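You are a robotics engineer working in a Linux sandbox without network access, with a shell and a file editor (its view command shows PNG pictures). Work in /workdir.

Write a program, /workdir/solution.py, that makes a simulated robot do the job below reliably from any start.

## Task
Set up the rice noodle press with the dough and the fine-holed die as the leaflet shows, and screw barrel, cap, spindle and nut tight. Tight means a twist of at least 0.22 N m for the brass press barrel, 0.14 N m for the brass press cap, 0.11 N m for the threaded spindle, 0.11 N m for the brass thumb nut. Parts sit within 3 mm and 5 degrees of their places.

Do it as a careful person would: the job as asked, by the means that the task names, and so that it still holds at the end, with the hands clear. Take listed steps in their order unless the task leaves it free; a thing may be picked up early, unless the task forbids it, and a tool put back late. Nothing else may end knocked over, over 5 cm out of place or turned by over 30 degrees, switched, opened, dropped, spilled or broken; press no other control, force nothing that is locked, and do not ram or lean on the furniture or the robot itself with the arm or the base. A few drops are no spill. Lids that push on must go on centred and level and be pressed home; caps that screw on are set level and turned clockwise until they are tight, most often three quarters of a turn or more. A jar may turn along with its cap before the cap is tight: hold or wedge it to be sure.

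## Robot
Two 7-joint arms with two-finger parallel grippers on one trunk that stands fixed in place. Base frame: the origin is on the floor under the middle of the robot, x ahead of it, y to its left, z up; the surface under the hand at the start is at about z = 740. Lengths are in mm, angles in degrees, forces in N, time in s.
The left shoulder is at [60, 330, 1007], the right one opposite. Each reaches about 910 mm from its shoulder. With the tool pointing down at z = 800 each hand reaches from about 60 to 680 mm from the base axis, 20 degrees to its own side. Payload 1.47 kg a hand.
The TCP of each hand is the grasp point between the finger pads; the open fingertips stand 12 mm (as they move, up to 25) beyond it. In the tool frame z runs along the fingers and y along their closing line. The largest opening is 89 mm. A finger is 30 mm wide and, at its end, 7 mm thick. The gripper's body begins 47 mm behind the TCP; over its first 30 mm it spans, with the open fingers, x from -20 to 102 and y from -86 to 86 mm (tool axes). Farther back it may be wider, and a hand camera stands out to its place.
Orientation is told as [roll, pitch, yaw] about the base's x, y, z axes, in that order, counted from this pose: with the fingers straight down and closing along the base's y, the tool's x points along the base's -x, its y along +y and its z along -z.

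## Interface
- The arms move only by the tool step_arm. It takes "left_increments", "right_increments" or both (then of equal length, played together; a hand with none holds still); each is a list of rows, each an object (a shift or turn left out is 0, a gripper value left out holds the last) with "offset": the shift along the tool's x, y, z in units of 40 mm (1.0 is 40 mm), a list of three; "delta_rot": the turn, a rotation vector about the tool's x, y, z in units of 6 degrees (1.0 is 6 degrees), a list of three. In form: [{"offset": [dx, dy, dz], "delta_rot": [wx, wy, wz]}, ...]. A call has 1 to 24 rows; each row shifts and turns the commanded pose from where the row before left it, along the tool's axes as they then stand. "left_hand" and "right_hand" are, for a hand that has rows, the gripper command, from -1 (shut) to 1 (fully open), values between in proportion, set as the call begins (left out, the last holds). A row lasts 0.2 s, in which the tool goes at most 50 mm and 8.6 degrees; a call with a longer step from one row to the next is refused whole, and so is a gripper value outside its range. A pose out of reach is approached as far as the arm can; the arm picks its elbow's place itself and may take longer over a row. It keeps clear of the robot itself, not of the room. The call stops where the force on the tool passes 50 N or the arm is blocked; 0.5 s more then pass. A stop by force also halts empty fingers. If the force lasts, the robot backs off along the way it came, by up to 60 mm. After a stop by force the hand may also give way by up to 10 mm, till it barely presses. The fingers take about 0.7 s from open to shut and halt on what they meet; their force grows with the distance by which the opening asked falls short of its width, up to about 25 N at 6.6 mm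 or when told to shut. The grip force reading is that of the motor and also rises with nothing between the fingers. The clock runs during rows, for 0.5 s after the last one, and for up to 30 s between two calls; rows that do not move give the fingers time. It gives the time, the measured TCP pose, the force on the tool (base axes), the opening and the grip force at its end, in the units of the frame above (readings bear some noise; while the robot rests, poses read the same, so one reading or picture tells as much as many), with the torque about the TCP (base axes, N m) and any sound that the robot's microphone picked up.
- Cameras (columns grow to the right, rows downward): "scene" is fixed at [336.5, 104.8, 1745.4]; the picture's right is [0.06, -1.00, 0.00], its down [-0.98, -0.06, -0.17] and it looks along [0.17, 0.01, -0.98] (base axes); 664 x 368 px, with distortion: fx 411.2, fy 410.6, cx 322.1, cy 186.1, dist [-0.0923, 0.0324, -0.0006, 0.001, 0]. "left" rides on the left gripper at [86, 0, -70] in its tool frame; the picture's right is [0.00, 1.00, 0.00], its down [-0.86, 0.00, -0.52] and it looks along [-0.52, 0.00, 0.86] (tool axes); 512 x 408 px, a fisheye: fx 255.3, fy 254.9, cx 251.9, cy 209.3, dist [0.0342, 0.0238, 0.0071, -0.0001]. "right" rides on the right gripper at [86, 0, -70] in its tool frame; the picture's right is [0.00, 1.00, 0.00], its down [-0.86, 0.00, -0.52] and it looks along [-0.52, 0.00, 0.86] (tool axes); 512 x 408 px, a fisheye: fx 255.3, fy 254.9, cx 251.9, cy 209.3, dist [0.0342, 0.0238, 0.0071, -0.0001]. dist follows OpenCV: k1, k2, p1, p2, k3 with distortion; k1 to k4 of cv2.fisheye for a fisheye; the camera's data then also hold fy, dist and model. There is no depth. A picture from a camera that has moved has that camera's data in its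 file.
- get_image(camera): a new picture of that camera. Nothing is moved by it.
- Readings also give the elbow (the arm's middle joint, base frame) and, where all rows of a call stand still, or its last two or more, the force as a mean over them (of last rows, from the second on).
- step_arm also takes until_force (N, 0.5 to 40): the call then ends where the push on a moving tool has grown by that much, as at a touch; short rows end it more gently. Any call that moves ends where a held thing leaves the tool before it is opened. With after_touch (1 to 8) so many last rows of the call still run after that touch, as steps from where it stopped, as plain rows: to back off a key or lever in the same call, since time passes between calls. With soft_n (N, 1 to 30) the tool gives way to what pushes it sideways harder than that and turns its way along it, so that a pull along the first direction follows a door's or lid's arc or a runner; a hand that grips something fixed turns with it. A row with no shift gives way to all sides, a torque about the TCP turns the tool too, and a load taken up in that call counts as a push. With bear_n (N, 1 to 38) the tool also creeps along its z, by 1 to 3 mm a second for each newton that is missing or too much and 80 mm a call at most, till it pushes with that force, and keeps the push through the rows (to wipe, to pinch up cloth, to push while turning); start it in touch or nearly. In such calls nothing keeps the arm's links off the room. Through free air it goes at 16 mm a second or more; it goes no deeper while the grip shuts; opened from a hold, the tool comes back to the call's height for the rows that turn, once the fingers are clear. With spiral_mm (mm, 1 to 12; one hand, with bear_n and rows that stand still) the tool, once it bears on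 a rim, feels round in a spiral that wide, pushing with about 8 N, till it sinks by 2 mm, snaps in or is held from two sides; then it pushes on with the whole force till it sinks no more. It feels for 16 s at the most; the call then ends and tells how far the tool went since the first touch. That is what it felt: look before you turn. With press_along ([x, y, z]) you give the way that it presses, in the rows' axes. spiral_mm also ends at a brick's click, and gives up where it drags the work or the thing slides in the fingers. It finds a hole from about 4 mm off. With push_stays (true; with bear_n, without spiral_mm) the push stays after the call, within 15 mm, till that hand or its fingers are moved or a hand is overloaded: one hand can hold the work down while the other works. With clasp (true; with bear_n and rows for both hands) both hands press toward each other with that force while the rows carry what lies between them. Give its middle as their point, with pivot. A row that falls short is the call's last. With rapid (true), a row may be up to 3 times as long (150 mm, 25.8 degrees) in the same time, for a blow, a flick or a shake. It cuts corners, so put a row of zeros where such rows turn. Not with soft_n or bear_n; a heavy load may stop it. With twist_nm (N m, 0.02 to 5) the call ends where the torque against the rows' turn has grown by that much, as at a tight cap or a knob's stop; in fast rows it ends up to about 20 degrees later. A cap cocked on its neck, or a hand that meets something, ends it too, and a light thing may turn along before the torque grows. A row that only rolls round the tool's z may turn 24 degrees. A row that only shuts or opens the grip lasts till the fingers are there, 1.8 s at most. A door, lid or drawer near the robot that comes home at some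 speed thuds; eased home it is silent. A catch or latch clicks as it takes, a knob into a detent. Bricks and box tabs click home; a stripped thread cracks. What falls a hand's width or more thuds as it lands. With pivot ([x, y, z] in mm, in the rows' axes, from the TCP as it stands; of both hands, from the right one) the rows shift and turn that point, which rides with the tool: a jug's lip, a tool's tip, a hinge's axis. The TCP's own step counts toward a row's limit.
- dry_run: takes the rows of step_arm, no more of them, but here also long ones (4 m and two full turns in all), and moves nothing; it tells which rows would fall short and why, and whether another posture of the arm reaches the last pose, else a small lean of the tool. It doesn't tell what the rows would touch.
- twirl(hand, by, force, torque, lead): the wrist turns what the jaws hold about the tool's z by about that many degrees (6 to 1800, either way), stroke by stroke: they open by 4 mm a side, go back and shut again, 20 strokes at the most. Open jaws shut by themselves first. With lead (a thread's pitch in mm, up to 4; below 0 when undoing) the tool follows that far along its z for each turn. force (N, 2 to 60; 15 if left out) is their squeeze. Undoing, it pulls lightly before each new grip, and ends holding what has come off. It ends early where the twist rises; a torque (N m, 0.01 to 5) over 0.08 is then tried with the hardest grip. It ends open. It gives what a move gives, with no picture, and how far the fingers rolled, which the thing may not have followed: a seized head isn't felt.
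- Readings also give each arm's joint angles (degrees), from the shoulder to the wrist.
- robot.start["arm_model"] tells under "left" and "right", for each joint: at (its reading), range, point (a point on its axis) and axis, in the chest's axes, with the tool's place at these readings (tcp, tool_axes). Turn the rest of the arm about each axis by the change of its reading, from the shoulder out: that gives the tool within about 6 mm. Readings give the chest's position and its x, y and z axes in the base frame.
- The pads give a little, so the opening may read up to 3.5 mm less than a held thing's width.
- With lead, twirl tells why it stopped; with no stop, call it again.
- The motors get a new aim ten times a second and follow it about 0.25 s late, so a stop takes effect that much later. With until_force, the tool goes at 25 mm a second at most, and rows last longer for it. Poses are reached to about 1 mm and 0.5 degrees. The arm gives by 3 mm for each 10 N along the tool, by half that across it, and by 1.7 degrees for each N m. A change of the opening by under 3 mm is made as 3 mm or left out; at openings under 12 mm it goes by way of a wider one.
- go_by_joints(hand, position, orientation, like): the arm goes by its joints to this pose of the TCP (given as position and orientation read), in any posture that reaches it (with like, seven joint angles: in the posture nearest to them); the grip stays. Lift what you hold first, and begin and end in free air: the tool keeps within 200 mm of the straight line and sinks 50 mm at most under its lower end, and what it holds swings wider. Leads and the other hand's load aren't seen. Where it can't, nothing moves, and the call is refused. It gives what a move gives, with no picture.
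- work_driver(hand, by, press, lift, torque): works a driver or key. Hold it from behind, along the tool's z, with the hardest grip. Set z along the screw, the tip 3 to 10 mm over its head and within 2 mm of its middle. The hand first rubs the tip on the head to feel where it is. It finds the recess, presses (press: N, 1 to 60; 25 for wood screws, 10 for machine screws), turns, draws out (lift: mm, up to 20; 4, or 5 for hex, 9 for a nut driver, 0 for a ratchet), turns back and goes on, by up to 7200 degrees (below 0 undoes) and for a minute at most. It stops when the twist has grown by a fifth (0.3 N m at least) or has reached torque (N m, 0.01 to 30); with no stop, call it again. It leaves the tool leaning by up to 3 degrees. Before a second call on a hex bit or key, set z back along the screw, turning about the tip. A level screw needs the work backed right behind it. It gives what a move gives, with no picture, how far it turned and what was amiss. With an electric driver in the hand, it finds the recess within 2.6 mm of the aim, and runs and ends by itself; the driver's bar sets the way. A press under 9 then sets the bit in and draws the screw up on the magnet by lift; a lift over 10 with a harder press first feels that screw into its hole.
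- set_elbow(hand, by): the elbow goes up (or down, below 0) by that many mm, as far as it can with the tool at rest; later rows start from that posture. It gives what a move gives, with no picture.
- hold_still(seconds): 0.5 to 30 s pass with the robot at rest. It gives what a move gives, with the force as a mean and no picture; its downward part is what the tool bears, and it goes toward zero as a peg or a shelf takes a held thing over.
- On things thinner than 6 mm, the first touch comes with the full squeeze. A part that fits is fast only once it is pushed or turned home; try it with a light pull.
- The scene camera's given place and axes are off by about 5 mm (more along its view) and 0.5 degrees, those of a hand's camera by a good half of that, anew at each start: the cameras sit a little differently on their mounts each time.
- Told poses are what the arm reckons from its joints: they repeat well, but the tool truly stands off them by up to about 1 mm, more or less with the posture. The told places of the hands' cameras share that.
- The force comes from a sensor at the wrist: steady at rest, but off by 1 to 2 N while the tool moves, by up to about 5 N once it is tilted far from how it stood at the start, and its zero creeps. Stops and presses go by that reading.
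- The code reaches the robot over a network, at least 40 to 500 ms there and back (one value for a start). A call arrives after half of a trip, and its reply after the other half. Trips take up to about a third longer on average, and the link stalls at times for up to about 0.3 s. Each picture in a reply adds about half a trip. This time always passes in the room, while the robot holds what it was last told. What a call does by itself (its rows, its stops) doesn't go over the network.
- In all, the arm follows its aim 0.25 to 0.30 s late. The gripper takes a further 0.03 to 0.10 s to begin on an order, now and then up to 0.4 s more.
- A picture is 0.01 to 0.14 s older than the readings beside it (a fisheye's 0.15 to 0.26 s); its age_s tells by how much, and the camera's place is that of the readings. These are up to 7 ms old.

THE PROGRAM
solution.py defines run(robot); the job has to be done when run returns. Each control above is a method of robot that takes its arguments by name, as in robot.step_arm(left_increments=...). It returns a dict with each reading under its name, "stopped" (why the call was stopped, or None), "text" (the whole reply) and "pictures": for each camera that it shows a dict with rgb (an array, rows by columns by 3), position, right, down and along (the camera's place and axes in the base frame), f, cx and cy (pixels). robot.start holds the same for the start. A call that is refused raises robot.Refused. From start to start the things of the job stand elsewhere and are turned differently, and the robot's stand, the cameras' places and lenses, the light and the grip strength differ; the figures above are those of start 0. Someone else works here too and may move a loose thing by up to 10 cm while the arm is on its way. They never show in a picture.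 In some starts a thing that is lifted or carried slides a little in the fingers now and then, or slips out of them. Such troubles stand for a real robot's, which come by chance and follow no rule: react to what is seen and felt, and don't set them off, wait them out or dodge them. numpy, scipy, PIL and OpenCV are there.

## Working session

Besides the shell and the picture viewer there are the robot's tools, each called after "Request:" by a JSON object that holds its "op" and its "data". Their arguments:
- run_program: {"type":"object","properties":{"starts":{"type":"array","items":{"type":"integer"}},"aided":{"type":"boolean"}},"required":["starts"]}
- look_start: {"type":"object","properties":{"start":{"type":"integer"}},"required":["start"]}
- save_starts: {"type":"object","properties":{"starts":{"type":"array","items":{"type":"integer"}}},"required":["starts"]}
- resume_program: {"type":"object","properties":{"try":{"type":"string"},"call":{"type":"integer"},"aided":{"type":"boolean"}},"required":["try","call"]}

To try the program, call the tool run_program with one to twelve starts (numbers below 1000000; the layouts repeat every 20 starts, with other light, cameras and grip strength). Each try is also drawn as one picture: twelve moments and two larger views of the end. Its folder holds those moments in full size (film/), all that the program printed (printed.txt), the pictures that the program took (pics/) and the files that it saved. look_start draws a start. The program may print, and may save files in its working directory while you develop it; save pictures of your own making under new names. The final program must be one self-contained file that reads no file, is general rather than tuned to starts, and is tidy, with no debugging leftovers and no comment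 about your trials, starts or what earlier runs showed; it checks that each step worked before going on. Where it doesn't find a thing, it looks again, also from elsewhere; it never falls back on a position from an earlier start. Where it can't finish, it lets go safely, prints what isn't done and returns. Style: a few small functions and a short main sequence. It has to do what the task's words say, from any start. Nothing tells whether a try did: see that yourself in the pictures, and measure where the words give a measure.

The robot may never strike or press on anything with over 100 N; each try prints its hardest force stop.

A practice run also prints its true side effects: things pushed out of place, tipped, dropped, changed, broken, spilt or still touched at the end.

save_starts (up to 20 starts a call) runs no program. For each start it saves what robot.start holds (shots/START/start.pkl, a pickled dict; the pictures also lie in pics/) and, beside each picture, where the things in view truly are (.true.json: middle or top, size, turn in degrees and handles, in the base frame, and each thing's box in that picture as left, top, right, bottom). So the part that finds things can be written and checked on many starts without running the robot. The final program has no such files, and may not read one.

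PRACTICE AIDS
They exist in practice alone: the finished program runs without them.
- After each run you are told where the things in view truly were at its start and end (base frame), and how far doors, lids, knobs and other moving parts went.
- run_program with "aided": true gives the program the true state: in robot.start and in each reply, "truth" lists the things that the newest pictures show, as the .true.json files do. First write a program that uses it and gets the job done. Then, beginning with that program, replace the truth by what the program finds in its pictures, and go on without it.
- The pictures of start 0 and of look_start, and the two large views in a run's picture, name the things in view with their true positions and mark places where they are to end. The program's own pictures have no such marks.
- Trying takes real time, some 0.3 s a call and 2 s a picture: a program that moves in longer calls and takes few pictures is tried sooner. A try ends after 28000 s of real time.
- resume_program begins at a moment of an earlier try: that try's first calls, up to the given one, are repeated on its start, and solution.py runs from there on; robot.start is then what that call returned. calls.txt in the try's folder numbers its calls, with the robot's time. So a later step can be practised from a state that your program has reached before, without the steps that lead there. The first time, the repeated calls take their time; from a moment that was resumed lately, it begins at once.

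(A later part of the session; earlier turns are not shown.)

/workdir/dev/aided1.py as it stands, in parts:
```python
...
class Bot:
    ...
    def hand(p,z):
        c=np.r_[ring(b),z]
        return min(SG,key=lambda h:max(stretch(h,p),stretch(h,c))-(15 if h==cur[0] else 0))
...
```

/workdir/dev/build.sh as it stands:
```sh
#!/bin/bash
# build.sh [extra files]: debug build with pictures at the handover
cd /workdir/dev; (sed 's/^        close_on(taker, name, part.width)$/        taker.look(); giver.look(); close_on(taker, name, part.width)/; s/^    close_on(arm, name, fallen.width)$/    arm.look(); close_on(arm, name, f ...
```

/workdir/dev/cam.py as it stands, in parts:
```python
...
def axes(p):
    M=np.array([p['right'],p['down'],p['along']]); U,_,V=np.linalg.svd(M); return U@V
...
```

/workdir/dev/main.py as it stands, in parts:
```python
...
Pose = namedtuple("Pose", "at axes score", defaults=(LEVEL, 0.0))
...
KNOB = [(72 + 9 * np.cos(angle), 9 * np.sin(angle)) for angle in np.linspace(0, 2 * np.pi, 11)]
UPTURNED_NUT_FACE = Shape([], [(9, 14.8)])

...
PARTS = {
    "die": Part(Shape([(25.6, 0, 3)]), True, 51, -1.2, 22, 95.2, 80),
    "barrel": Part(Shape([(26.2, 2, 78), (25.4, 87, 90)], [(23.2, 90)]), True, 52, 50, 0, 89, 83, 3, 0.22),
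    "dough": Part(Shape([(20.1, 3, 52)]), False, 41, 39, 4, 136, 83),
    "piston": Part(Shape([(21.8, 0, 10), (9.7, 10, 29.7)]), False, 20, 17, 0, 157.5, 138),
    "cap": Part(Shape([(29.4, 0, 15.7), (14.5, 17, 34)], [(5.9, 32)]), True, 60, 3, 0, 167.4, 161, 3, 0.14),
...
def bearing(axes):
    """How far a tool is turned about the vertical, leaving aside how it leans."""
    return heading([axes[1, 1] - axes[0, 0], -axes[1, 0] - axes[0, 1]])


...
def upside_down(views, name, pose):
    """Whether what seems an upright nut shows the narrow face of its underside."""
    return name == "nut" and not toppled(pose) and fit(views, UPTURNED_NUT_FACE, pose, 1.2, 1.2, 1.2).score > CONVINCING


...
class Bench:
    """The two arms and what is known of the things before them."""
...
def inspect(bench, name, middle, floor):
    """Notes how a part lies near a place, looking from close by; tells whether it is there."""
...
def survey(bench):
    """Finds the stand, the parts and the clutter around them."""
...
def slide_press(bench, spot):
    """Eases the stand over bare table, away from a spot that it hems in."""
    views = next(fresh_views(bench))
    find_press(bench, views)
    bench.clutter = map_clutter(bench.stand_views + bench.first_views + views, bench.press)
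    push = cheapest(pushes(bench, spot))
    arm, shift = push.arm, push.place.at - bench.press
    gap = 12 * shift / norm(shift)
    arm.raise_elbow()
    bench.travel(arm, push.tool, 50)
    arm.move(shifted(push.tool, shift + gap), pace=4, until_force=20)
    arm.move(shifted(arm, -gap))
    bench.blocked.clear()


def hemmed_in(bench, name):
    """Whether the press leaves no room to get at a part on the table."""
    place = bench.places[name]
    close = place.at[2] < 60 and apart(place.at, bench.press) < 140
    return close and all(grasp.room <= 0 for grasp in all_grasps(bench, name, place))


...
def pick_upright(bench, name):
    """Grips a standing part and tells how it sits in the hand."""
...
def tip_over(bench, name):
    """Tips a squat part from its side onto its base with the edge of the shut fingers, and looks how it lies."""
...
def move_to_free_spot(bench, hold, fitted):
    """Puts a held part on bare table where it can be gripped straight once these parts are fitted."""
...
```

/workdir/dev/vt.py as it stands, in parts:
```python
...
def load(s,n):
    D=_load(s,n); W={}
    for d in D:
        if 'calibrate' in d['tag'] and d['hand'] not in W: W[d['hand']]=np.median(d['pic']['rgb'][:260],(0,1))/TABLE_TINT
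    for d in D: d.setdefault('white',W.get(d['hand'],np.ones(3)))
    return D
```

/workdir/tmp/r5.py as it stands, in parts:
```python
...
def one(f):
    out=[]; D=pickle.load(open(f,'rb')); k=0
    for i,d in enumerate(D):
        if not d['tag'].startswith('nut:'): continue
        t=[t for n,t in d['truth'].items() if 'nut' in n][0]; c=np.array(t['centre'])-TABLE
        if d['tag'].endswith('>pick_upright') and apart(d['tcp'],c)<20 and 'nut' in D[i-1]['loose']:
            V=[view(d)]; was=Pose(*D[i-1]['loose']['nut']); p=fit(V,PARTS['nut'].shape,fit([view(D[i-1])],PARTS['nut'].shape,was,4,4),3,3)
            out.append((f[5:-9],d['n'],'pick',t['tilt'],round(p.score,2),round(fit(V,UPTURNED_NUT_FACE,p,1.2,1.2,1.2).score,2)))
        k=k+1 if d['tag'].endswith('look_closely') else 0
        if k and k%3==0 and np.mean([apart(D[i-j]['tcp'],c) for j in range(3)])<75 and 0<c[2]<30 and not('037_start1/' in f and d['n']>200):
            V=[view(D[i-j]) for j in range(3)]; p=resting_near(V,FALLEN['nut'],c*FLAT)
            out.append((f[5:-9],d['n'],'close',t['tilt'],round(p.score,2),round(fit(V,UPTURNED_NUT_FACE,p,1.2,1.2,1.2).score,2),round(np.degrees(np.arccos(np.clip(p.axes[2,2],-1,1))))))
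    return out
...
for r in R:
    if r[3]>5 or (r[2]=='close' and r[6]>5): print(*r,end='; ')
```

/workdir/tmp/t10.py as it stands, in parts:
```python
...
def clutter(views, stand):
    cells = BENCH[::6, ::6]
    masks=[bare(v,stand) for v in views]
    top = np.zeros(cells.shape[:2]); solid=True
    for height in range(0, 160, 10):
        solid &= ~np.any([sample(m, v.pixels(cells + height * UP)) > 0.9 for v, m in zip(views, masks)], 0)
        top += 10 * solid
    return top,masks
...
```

```bash
cd /workdir; sed -i 's/UPTURNED_NUT_FACE = Shape(\[\], \[(9, 14.8)\])/UPTURNED_NUT_FACE = Shape([(9, 14.8, 14.8)])/' dev/main.py
cat > dev/drop5.py <<'EOF'


def run(robot):
    """Test rig: lays the nut on its side and tips it upright."""
    global LEANS, straight_grasp
    bench = Bench(robot); survey(bench)
    def true():
        t = [t for n, t in robot.truth.items() if 'nut' in n][0]
        return t['centre'], t['tilt']
    def install(bench, name):
        global LEANS, straight_grasp
        keep = LEANS, straight_grasp
        LEANS, straight_grasp = [-28], lambda *a: None
        hold = pick_upright(bench, name)
        LEANS, straight_grasp = keep
        hold.lean = 50
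        move_to_free_spot(bench, hold, [])
        print('LAID', robot.n, inspect(bench, name, bench.places.pop(name).at, 0), *true(), bench.places.get(name, Pose(0)).axes[:, 2])
        if abs(bench.places.get(name, Pose(0)).axes[2, 2]) < 0.5:
            try: tip_over(bench, name)
            finally: print('TIPPED', robot.n, *true(), bench.places.get(name, Pose(0)).axes[:, 2])
    with suppress(Trouble):
        install(bench, 'nut')
EOF
dev/build.sh drop5.py; (python tmp/r5.py > tmp/r5.txt 2>&1 &)
```

```text
(no output)
```

Request:
{"op": "run_program", "data": {"starts": [0,6,13,7,3], "aided": true}}

```text
start 0: the program ran to its end; ended at 92 s after 65 calls; force stops 0; side effects: none; picture: runs/038_start0/film.png
truly, at the start (base frame, mm): three-legged press stand middle [625.0, 89.0, 787.0], turned -87.0 degrees; fine-holed die middle [380.0, 205.0, 763.0], turned 85.0 degrees; rice dough roll middle [480.0, 137.0, 771.0], turned 93.0 degrees; steel piston middle [672.0, -47.0, 755.0], turned -137.0 degrees; press crank middle [490.0, 27.0, 765.0], turned -97.0 degrees; brass press barrel middle [625.0, 240.0, 785.0], turned 24.0 degrees; brass press cap middle [562.0, -47.0, 757.0], turned -11.0 degrees; threaded spindle middle [366.0, 44.0, 796.0], turned 85.0 degrees; brass thumb nut middle [449.0, -106.0, 747.0], turned 103.0 degrees; tiffin spoon middle [392.0, 368.0, 811.0], turned -90.0 degrees; tiffin fork middle [456.0, 368.0, 811.0], turned -90.0 degrees; star die middle [387.0, 287.0, 763.0], turned 85.0 degrees; wide-holed die middle [373.0, 123.0, 763.0], turned 85.0 degrees; wooden die board middle [377.0, 169.0, 758.0], turned -95.0 degrees; wooden cutlery block middle [424.0, 370.0, 758.0], turned -90.0 degrees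; small steel saucer middle [480.0, 137.0, 745.0], turned 93.0 degrees
truly, at the end (base frame, mm): three-legged press stand middle [625.0, 89.0, 787.0], turned -87.0 degrees; fine-holed die middle [380.0, 205.0, 763.0], turned 85.0 degrees; rice dough roll middle [480.0, 137.0, 771.0], turned 93.0 degrees; steel piston middle [672.0, -47.0, 755.0], turned -137.0 degrees; press crank middle [490.0, 27.0, 765.0], turned -97.0 degrees; brass press barrel middle [625.0, 240.0, 785.0], turned 24.0 degrees; brass press cap middle [562.0, -47.0, 757.0], turned -11.0 degrees; threaded spindle middle [366.0, 44.0, 796.0], turned 85.0 degrees; brass thumb nut middle [449.0, -106.0, 747.0], turned 103.0 degrees; wide-holed die middle [373.0, 123.0, 763.0], turned 85.0 degrees; small steel saucer middle [480.0, 137.0, 745.0], turned 93.0 degrees; folded blue t-shirt middle [449.0, -333.0, 750.0], turned -91.0 degrees; folded blue t-shirt middle [439.0, -337.0, 771.0], turned -89.0 degrees; wooden die board middle [377.0, 169.0, 758.0], turned -95.0 degrees; tiffin spoon middle [392.0, 368.0, 811.0], turned -90.0 degrees; tiffin fork middle [456.0, 368.0, 811.0], turned -90.0 degrees
TROUBLE 65 91.4 nut:pick_upright the nut is upside down
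calls 65 time 91.4 cpu 10

start 6: the program ran to its end; ended at 195 s after 115 calls; force stops 0; side effects: none; picture: runs/038_start6/film.png
truly, at the start (base frame, mm): three-legged press stand middle [609.0, 28.0, 787.0], turned -85.0 degrees; fine-holed die middle [395.0, 162.0, 763.0], turned 95.0 degrees; rice dough roll middle [509.0, 180.0, 771.0], turned 90.0 degrees; steel piston middle [669.0, -108.0, 755.0], turned -86.0 degrees; press crank middle [426.0, -119.0, 765.0], turned -48.0 degrees; brass press barrel middle [690.0, 193.0, 785.0], turned -86.0 degrees; brass press cap middle [603.0, 189.0, 757.0], turned -14.0 degrees; threaded spindle middle [409.0, 2.0, 796.0], turned 95.0 degrees; brass thumb nut middle [530.0, -142.0, 747.0], turned 169.0 degrees; tiffin fork middle [456.0, 318.0, 811.0], turned -90.0 degrees; tiffin spoon middle [392.0, 318.0, 811.0], turned -90.0 degrees; star die middle [387.0, 244.0, 763.0], turned 95.0 degrees; wooden cutlery block middle [424.0, 320.0, 758.0], turned -90.0 degrees; small steel saucer middle [509.0, 180.0, 745.0], turned 90.0 degrees; tiffin carrier lid middle [574.0, 310.0, 754.0], turned 90.0 degrees; wooden die board middle [398.0, 126.0, 758.0], turned -85.0 degrees
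truly, at the end (base frame, mm): three-legged press stand middle [609.0, 28.0, 787.0], turned -85.0 degrees; fine-holed die middle [395.0, 162.0, 763.0], turned 95.0 degrees; rice dough roll middle [509.0, 180.0, 771.0], turned 90.0 degrees; steel piston middle [669.0, -108.0, 755.0], turned -86.0 degrees; press crank middle [426.0, -119.0, 765.0], turned -48.0 degrees; brass press barrel middle [690.0, 193.0, 785.0], turned -86.0 degrees; brass press cap middle [603.0, 189.0, 757.0], turned -14.0 degrees; threaded spindle middle [409.0, 2.0, 796.0], turned 95.0 degrees; brass thumb nut middle [480.0, -60.0, 747.0], turned 179.0 degrees; wide-holed die middle [402.0, 80.0, 763.0], turned 95.0 degrees; wooden die board middle [398.0, 126.0, 758.0], turned -85.0 degrees; small steel saucer middle [509.0, 180.0, 745.0], turned 90.0 degrees; tiffin spoon middle [392.0, 318.0, 811.0], turned -90.0 degrees; tiffin fork middle [456.0, 318.0, 811.0], turned -90.0 degrees; star die middle [387.0, 244.0, 763.0], turned 95.0 degrees; folded blue t-shirt middle [449.0, -382.0, 750.0], turned -91.0 degrees
LAID 76 True [492.0, -73.0, 752.0] 90 [ 0.7 -0.7  0. ]
TIPPED 115 [480.0, -60.0, 747.0] 0 [0. 0. 1.]
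calls 115 time 195.0 cpu 16

start 13: the program ran to its end; ended at 117 s after 74 calls; force stops 0; side effects: tier divided is still touched; picture: runs/038_start13/film.png
truly, at the start (base frame, mm): three-legged press stand middle [544.0, -81.0, 787.0], turned -85.0 degrees; fine-holed die middle [330.0, 20.0, 763.0], turned 93.0 degrees; rice dough roll middle [434.0, 83.0, 771.0], turned 97.0 degrees; steel piston middle [612.0, -233.0, 755.0], turned 91.0 degrees; press crank middle [408.0, -60.0, 765.0], turned 83.0 degrees; brass press barrel middle [568.0, 62.0, 785.0], turned -27.0 degrees; brass press cap middle [511.0, -226.0, 757.0], turned -127.0 degrees; threaded spindle middle [339.0, -140.0, 796.0], turned 93.0 degrees; brass thumb nut middle [625.0, 180.0, 747.0], turned -138.0 degrees; tiffin spoon middle [342.0, 218.0, 811.0], turned -90.0 degrees; tiffin fork middle [406.0, 218.0, 811.0], turned -90.0 degrees; star die middle [326.0, 102.0, 763.0], turned 93.0 degrees; wooden cutlery block middle [374.0, 220.0, 758.0], turned -90.0 degrees; small steel saucer middle [434.0, 83.0, 745.0], turned 97.0 degrees; wide-holed die middle [335.0, -62.0, 763.0], turned 93.0 degrees; wooden die board middle [332.0, -16.0, 758.0], turned -87.0 degrees
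truly, at the end (base frame, mm): three-legged press stand middle [544.0, -81.0, 787.0], turned -85.0 degrees; fine-holed die middle [330.0, 20.0, 763.0], turned 93.0 degrees; rice dough roll middle [434.0, 83.0, 771.0], turned 97.0 degrees; steel piston middle [612.0, -233.0, 755.0], turned 91.0 degrees; press crank middle [408.0, -60.0, 765.0], turned 83.0 degrees; brass press barrel middle [568.0, 62.0, 785.0], turned -27.0 degrees; brass press cap middle [511.0, -226.0, 757.0], turned -127.0 degrees; threaded spindle middle [339.0, -140.0, 796.0], turned 93.0 degrees; brass thumb nut middle [625.0, 180.0, 747.0], turned -138.0 degrees; tiffin carrier lid middle [524.0, 210.0, 754.0], turned 90.0 degrees; divided tin middle [579.0, 356.0, 768.0], turned 110.0 degrees; small steel saucer middle [434.0, 83.0, 745.0], turned 97.0 degrees; tiffin fork middle [406.0, 218.0, 811.0], turned -90.0 degrees; sauce cup middle [434.0, 322.0, 755.0], turned 90.0 degrees; leaflet middle [773.0, -9.0, 873.0], turned -89.0 degrees; wooden cutlery block middle [374.0, 220.0, 758.0], turned -90.0 degrees
TROUBLE 74 116.8 nut:pick_upright>reach_round the fingers met something beside the nut
calls 74 time 116.8 cpu 10

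start 7: the program ran to its end; ended at 220 s after 114 calls; force stops 0; side effects: none; picture: runs/038_start7/film.png
truly, at the start (base frame, mm): three-legged press stand middle [573.0, 18.0, 787.0], turned -90.0 degrees; fine-holed die middle [314.0, 21.0, 763.0], turned 91.0 degrees; rice dough roll middle [487.0, 161.0, 771.0], turned 96.0 degrees; steel piston middle [629.0, -142.0, 755.0], turned -164.0 degrees; press crank middle [399.0, -58.0, 765.0], turned -91.0 degrees; brass press barrel middle [625.0, 161.0, 785.0], turned 130.0 degrees; brass press cap middle [503.0, -120.0, 757.0], turned 120.0 degrees; threaded spindle middle [316.0, -140.0, 796.0], turned 91.0 degrees; brass thumb nut middle [375.0, 193.0, 747.0], turned 112.0 degrees; tiffin fork middle [406.0, 318.0, 811.0], turned -90.0 degrees; tiffin spoon middle [342.0, 318.0, 811.0], turned -90.0 degrees; wide-holed die middle [315.0, -61.0, 763.0], turned 91.0 degrees; wooden die board middle [314.0, -15.0, 758.0], turned -89.0 degrees; wooden cutlery block middle [374.0, 320.0, 758.0], turned -90.0 degrees; star die middle [312.0, 103.0, 763.0], turned 91.0 degrees; small steel saucer middle [487.0, 161.0, 745.0], turned 96.0 degrees
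truly, at the end (base frame, mm): three-legged press stand middle [573.0, 18.0, 787.0], turned -90.0 degrees; fine-holed die middle [314.0, 21.0, 763.0], turned 91.0 degrees; rice dough roll middle [487.0, 161.0, 771.0], turned 96.0 degrees; steel piston middle [629.0, -142.0, 755.0], turned -164.0 degrees; press crank middle [399.0, -58.0, 765.0], turned -91.0 degrees; brass press barrel middle [625.0, 161.0, 785.0], turned 130.0 degrees; brass press cap middle [503.0, -120.0, 757.0], turned 120.0 degrees; threaded spindle middle [316.0, -140.0, 796.0], turned 91.0 degrees; brass thumb nut middle [443.0, 72.0, 747.0], turned -179.0 degrees; small steel saucer middle [487.0, 161.0, 745.0], turned 96.0 degrees; star die middle [312.0, 103.0, 763.0], turned 91.0 degrees; wooden die board middle [314.0, -15.0, 758.0], turned -89.0 degrees; wide-holed die middle [315.0, -61.0, 763.0], turned 91.0 degrees; tiffin fork middle [406.0, 318.0, 811.0], turned -90.0 degrees; tiffin spoon middle [342.0, 318.0, 811.0], turned -90.0 degrees; tiffin carrier lid middle [524.0, 310.0, 754.0], turned 90.0 degrees
LAID 74 True [431.0, 86.0, 753.0] 90 [-0.7  0.7  0. ]
TIPPED 114 [443.0, 72.0, 747.0] 0 [0. 0. 1.]
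calls 114 time 219.9 cpu 16

start 3: the program ran to its end; ended at 235 s after 112 calls; force stops 0; side effects: none; picture: runs/038_start3/film.png
truly, at the start (base frame, mm): three-legged press stand middle [538.0, 37.0, 787.0], turned -83.0 degrees; fine-holed die middle [386.0, 72.0, 763.0], turned 92.0 degrees; rice dough roll middle [560.0, 191.0, 771.0], turned 93.0 degrees; steel piston middle [634.0, -100.0, 755.0], turned -119.0 degrees; press crank middle [399.0, -196.0, 765.0], turned 129.0 degrees; brass press barrel middle [668.0, 189.0, 785.0], turned -149.0 degrees; brass press cap middle [531.0, -104.0, 757.0], turned 152.0 degrees; threaded spindle middle [391.0, -89.0, 796.0], turned 92.0 degrees; brass thumb nut middle [470.0, 209.0, 747.0], turned 32.0 degrees; tiffin spoon middle [392.0, 318.0, 811.0], turned -90.0 degrees; tiffin fork middle [456.0, 318.0, 811.0], turned -90.0 degrees; wide-holed die middle [389.0, -10.0, 763.0], turned 92.0 degrees; star die middle [384.0, 154.0, 763.0], turned 92.0 degrees; wooden cutlery block middle [424.0, 320.0, 758.0], turned -90.0 degrees; wooden die board middle [387.0, 36.0, 758.0], turned -88.0 degrees; folded blue t-shirt middle [439.0, -387.0, 771.0], turned -89.0 degrees
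truly, at the end (base frame, mm): three-legged press stand middle [538.0, 37.0, 787.0], turned -83.0 degrees; fine-holed die middle [386.0, 72.0, 763.0], turned 92.0 degrees; rice dough roll middle [560.0, 191.0, 771.0], turned 93.0 degrees; steel piston middle [634.0, -100.0, 755.0], turned -119.0 degrees; press crank middle [399.0, -196.0, 765.0], turned 129.0 degrees; brass press barrel middle [668.0, 189.0, 785.0], turned -149.0 degrees; brass press cap middle [531.0, -104.0, 757.0], turned 152.0 degrees; threaded spindle middle [391.0, -89.0, 796.0], turned 92.0 degrees; brass thumb nut middle [691.0, 101.0, 747.0], turned -70.0 degrees; small steel saucer middle [560.0, 191.0, 745.0], turned 93.0 degrees; leaflet middle [872.0, 52.0, 873.0], turned -92.0 degrees; tiffin carrier lid middle [574.0, 310.0, 754.0], turned 90.0 degrees; star die middle [384.0, 154.0, 763.0], turned 92.0 degrees; wooden die board middle [387.0, 36.0, 758.0], turned -88.0 degrees; wide-holed die middle [389.0, -10.0, 763.0], turned 92.0 degrees; folded blue t-shirt middle [439.0, -387.0, 771.0], turned -89.0 degrees
LAID 73 True [690.0, 80.0, 753.0] 90 [-0. -1.  0.]
TIPPED 112 [691.0, 101.0, 747.0] 0 [0. 0. 1.]
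calls 112 time 234.0 cpu 16
```

```bash
cd /workdir; cat tmp/r5.txt
```

```text
pick 96 [0.23, 0.24, 0.25, 0.25, 0.26, 0.28]
close 19 [0.26, 0.27, 0.27, 0.28, 0.28, 0.31]
024_start45 1004 close 90 0.25 0.25 163; 024_start45 1091 close 90 0.34 0.23 90; 024_start45 1184 close 180 0.37 0.37 180; 024_start43 819 close 90 0.24 0.29 23; 024_start43 868 close 90 0.24 0.29 26; 024_start43 917 close 90 0.24 0.29 24; 024_start43 966 close 90 0.25 0.31 28; 027_start57 659 close 0 0.51 0.25 9; 027_start50 753 close 90 0.27 0.22 90; 027_start50 816 close 90 0.31 0.23 90; 028_start65 642 close 180 0.33 0.18 180; 028_start65 696 close 180 0.35 0.19 180; 028_start65 750 close 180 0.36 0.18 180; 028_start65 804 close 180 0.35 0.16 180; 028_start65 858 close 180 0.38 0.16 180; 028_start65 914 close 180 0.37 0.13 180; 032_start115 402 close 0 0.5 0.26 6; 032_start121 576 close 0 0.39 0.31 24; 033_start21 514 close 180 0.37 0.39 0; 033_start21 530 pick 180 0.34 0.52; 033_start21 636 pick 180 0.37 0.48; 033_start21 827 close 180 0.39 0.24 180; 037_start19 116 close 180 0.44 0.37 0; 037_start19 253 close 180 0.42 0.45 0; 037_start19 301 close 180 0.39 0.37 12; 037_start19 349 close 180 0.42 0.38 0; 037_start19 368 pick 180 0.39 0.36; 037_start19 452 close 180 0.41 0.39 0; 037_start9 174 close 180 0.41 0.12 180; 037_start6 121 close 180 0.33 0.15 180; 037_start6 234 close 180 0.39 0.34 21; 037_start6 246 pick 180 0.26 0.21; 037_start8 142 close 180 0.37 0.15 180; 037_start5 108 close 150 0.36 0.34 23; 037_start5 119 pick 150 0.32 0.44; 037_start3 157 close 180 0.43 0.19 180; 
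```

```bash
cd /workdir; sed -i 's/UPTURNED_NUT_FACE, pose, 1.2, 1.2, 1.2)/UPTURNED_NUT_FACE, pose, 0.6, 0.6)/' dev/main.py; sed -i "s/1.2,1.2,1.2/.6,.6/g; s/'037')/'037','038')/; s/if r\[3\]>5 or (r\[2\]=='close' and r\[6\]>5)/if (r[2]=='pick' and r[3]>5) or (r[2]=='close' and (abs(r[6]-r[3])>8 or r[3]==90))/" tmp/r5.py; cat >> tmp/r5.py <<'EOF'
print(); print(sorted(float(r[4]) for r in R if r[2]=='close' and r[3]<5))
EOF
python tmp/r5.py; cat tmp/handy.py
```

```text
pick 96 [0.09, 0.09, 0.09, 0.09, 0.11, 0.15]
close 22 [0.1, 0.13, 0.14, 0.15, 0.17, 0.23]
024_start45 1004 close 90 0.25 0.21 163; 024_start45 1091 close 90 0.34 0.2 90; 024_start43 819 close 90 0.24 0.23 23; 024_start43 868 close 90 0.24 0.23 26; 024_start43 917 close 90 0.24 0.23 24; 024_start43 966 close 90 0.25 0.26 28; 027_start57 659 close 0 0.51 0.08 9; 027_start50 753 close 90 0.27 0.09 90; 027_start50 816 close 90 0.31 0.13 90; 032_start121 576 close 0 0.39 0.23 24; 033_start21 514 close 180 0.37 0.39 0; 033_start21 530 pick 180 0.34 0.52; 033_start21 636 pick 180 0.37 0.47; 037_start19 116 close 180 0.44 0.37 0; 037_start19 253 close 180 0.42 0.45 0; 037_start19 301 close 180 0.39 0.36 12; 037_start19 349 close 180 0.42 0.37 0; 037_start19 368 pick 180 0.39 0.32; 037_start19 452 close 180 0.41 0.38 0; 037_start6 234 close 180 0.39 0.34 21; 037_start6 246 pick 180 0.26 0.17; 037_start5 108 close 150 0.36 0.32 23; 037_start5 119 pick 150 0.32 0.2; 038_start6 92 close 90 0.31 0.28 90; 038_start7 89 close 90 0.31 0.13 90; 038_start3 89 close 90 0.33 0.15 90; 
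[0.39, 0.44, 0.47, 0.49, 0.49, 0.5, 0.5, 0.51, 0.51, 0.51, 0.52, 0.52, 0.52, 0.52, 0.52, 0.52, 0.53, 0.53, 0.54, 0.55, 0.55, 0.56]
import sys,glob,pickle,types,numpy as np
from multiprocessing import Pool
src=open('dev/main.py').read()
old='''        bulge = 25 * self.side * np.cross(inward, UP)
        forearm = [(*wrist + (76 + along) * inward + bulge + along / 3 * UP, 72) for along in (0, 70, 140, 210)]
'''
new='''        outward = self.side * np.cross(inward, UP)
        forearm = [(*wrist + (76 + along) * inward + swing, 72) for along in (0, 70, 140, 210)
                   for swing in (25 * outward + along / 3 * UP, along / 8 * UP - along / 3 * outward)]
'''
sw='''                posts += [(*at + self.places[name].axes @ spot, 12) for spot in lever]
'''
def mk(sunk,r):
    s=src.replace(old,new) if sunk else src
    if r: s=s.replace(sw,sw+f'''            elif name == "crank":
                posts.append((*at + 50 * UP, {r}))
''')
    m=types.ModuleType('m'); exec(s,m.__dict__); return m
V={'old':mk(0,0),'sunk':mk(1,0),'s+50':mk(1,50),'s+84':mk(1,84)}
def one(run):
    s=int(run.split('start')[1]); D=pickle.load(open(run+'/data.pkl','rb')); cl=pickle.load(open(run+'/clutter.pkl','rb'))
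    d=next(d for d in D if not d['tag'].startswith(':'))
    st=pickle.load(open(f'shots/{s%20}/start.pkl','rb')); out=[]
    for k,m in V.items():
        b=m.Bench(types.SimpleNamespace(start=st)); b.press=d['press']; b.clutter=cl; b.places={n:m.Pose(*p) for n,p in d['loose'].items()}
        b.leg_yaw=[t['yaw'] for n,t in d['truth'].items() if 'stand' in n][0]+90
        order=list(m.PARTS); res=[]
        for i,n in enumerate(order):
            if n in b.places and not m.PARTS[n].rest and not m.straight_grasp(b,n,b.places[n],order[:i]):
                p=b.places[n]; g=m.straight_grasp(b,n,p,[]) or m.cheapest(m.grasps(b,n,p,[],b.arms,m.LEANS))
                hold=types.SimpleNamespace(name=n,arm=g.arm,lean=g.lean,origin=g.tool,pose=lambda:p)
                got=[]; m.put_down=lambda bb,h,t:got.append(t); del b.places[n]
                try: m.move_to_free_spot(b,hold,order[:i]); res.append(f'{n}>{got[0].at[0]:.0f},{got[0].at[1]:.0f}'); b.places[n]=m.Pose(got[0].at*m.FLAT,p.axes)
                except m.Trouble: res.append(n+'>NONE'); b.places[n]=p
        out.append(f'{k}:'+' '.join(res))
    return f'{s%20:2d} {run[5:]} press {d["press"][:2].round()} nut {d["loose"]["nut"][0][:2].round() if "nut" in d["loose"] else None} '+' | '.join(out)
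runs={}
for r in ('020','024','027','028','032'):
    for f in glob.glob(f'runs/{r}_start*/clutter.pkl'):
        run=f[:-12]; s=int(run.split('start')[1]); runs[(s%20,r=='032' and s in(121,27,109))]=run
with Pool(6) as p:
    for l in p.map(one,[runs[k] for k in sorted(runs)]): print(l)
```

```bash
cd /workdir; sed -i 's/pace=4, until_force=20)/pace=4, until_force=25)/' dev/main.py; cat > tmp/r6.py <<'EOF'
import sys,glob,pickle,types,time,numpy as np
from multiprocessing import Pool
sys.path.insert(0,'dev'); import main, main_036
def one(run):
    s=int(run.split('start')[1]); D=pickle.load(open(run+'/data.pkl','rb')); cl=pickle.load(open(run+'/clutter.pkl','rb'))
    d=next(d for d in D if not d['tag'].startswith(':'))
    st=pickle.load(open(f'shots/{s%20}/start.pkl','rb')); out=[]; hem=[]
    for m in (main_036,main):
        b=m.Bench(types.SimpleNamespace(start=st)); b.press=d['press']; b.clutter=cl; b.places={n:m.Pose(*p) for n,p in d['loose'].items()}
        b.leg_yaw=[t['yaw'] for n,t in d['truth'].items() if 'stand' in n][0]+90
        order=list(m.PARTS); res=[]
        for i,n in enumerate(order):
            if n not in b.places: b.places[n]=m.Pose(b.press); res.append('?'); continue
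            g=m.straight_grasp(b,n,b.places[n],order[:i]); res.append(f'{g.arm.hand[0]}{m.bearing(g.tool.axes):.0f}' if g else 'MOVE')
            b.fitted=order[:i] if g or m.PARTS[n].rest else []
            if m is main and m.hemmed_in(b,n): hem.append(n)
            b.fitted=[]
        out.append(res)
    return f'{s%20}:'+str([(n,a,c) for n,a,c in zip(order,*out) if a!=c or a in('MOVE','?')])+(f' HEM {hem}' if hem else '')
runs={}
for r in ('020','024','027','028','032','033'):
    for f in glob.glob(f'runs/{r}_start*/clutter.pkl'):
        run=f[:-12]; runs[int(run.split('start')[1])%20]=run
with Pool(6) as p: print(*p.map(one,[runs[k] for k in sorted(runs)]),sep='; ')
EOF
python tmp/r6.py; cp dev/main.py dev/main_039.py; cp dev/main.py solution.py; awk 'length>120' solution.py; grep -n "open(\|pickle\|truth\|print(" solution.py
```

```text
0:[('piston', 'MOVE', 'MOVE')]; 1:[('nut', 'MOVE', 'MOVE')]; 2:[]; 3:[]; 4:[]; 5:[]; 6:[('nut', 'r-135', 'r-60')]; 7:[('crank', 'MOVE', 'MOVE')]; 8:[('nut', 'l-0', 'l15')]; 9:[]; 10:[('nut', 'MOVE', 'MOVE')]; 11:[]; 12:[]; 13:[]; 14:[]; 15:[]; 16:[('nut', 'MOVE', 'MOVE')]; 17:[]; 18:[]; 19:[]
1393:        print(f"Not fitted: {', '.join(order[len(bench.fitted):])} ({trouble}).")
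```

```bash
cd /workdir; cmp solution.py dev/main_039.py && echo same; wc solution.py; ls; ls dev | tail -40
```

```text
same
 1396  8511 67233 solution.py
dev
pics
runs
shots
solution.py
start0
tmp
aided1.py
ba.py
build.sh
cam.py
data.py
drop.py
drop2.py
drop3.py
drop4.py
drop5.py
ed.py
fall.py
lg.sh
lib0.py
main.py
main_012.py
main_013.py
main_015.py
main_024.py
main_026.py
main_029.py
main_033.py
main_036.py
main_039.py
mont.py
p1.py
res21.py
vis.py
vt.py
wrap.py
```

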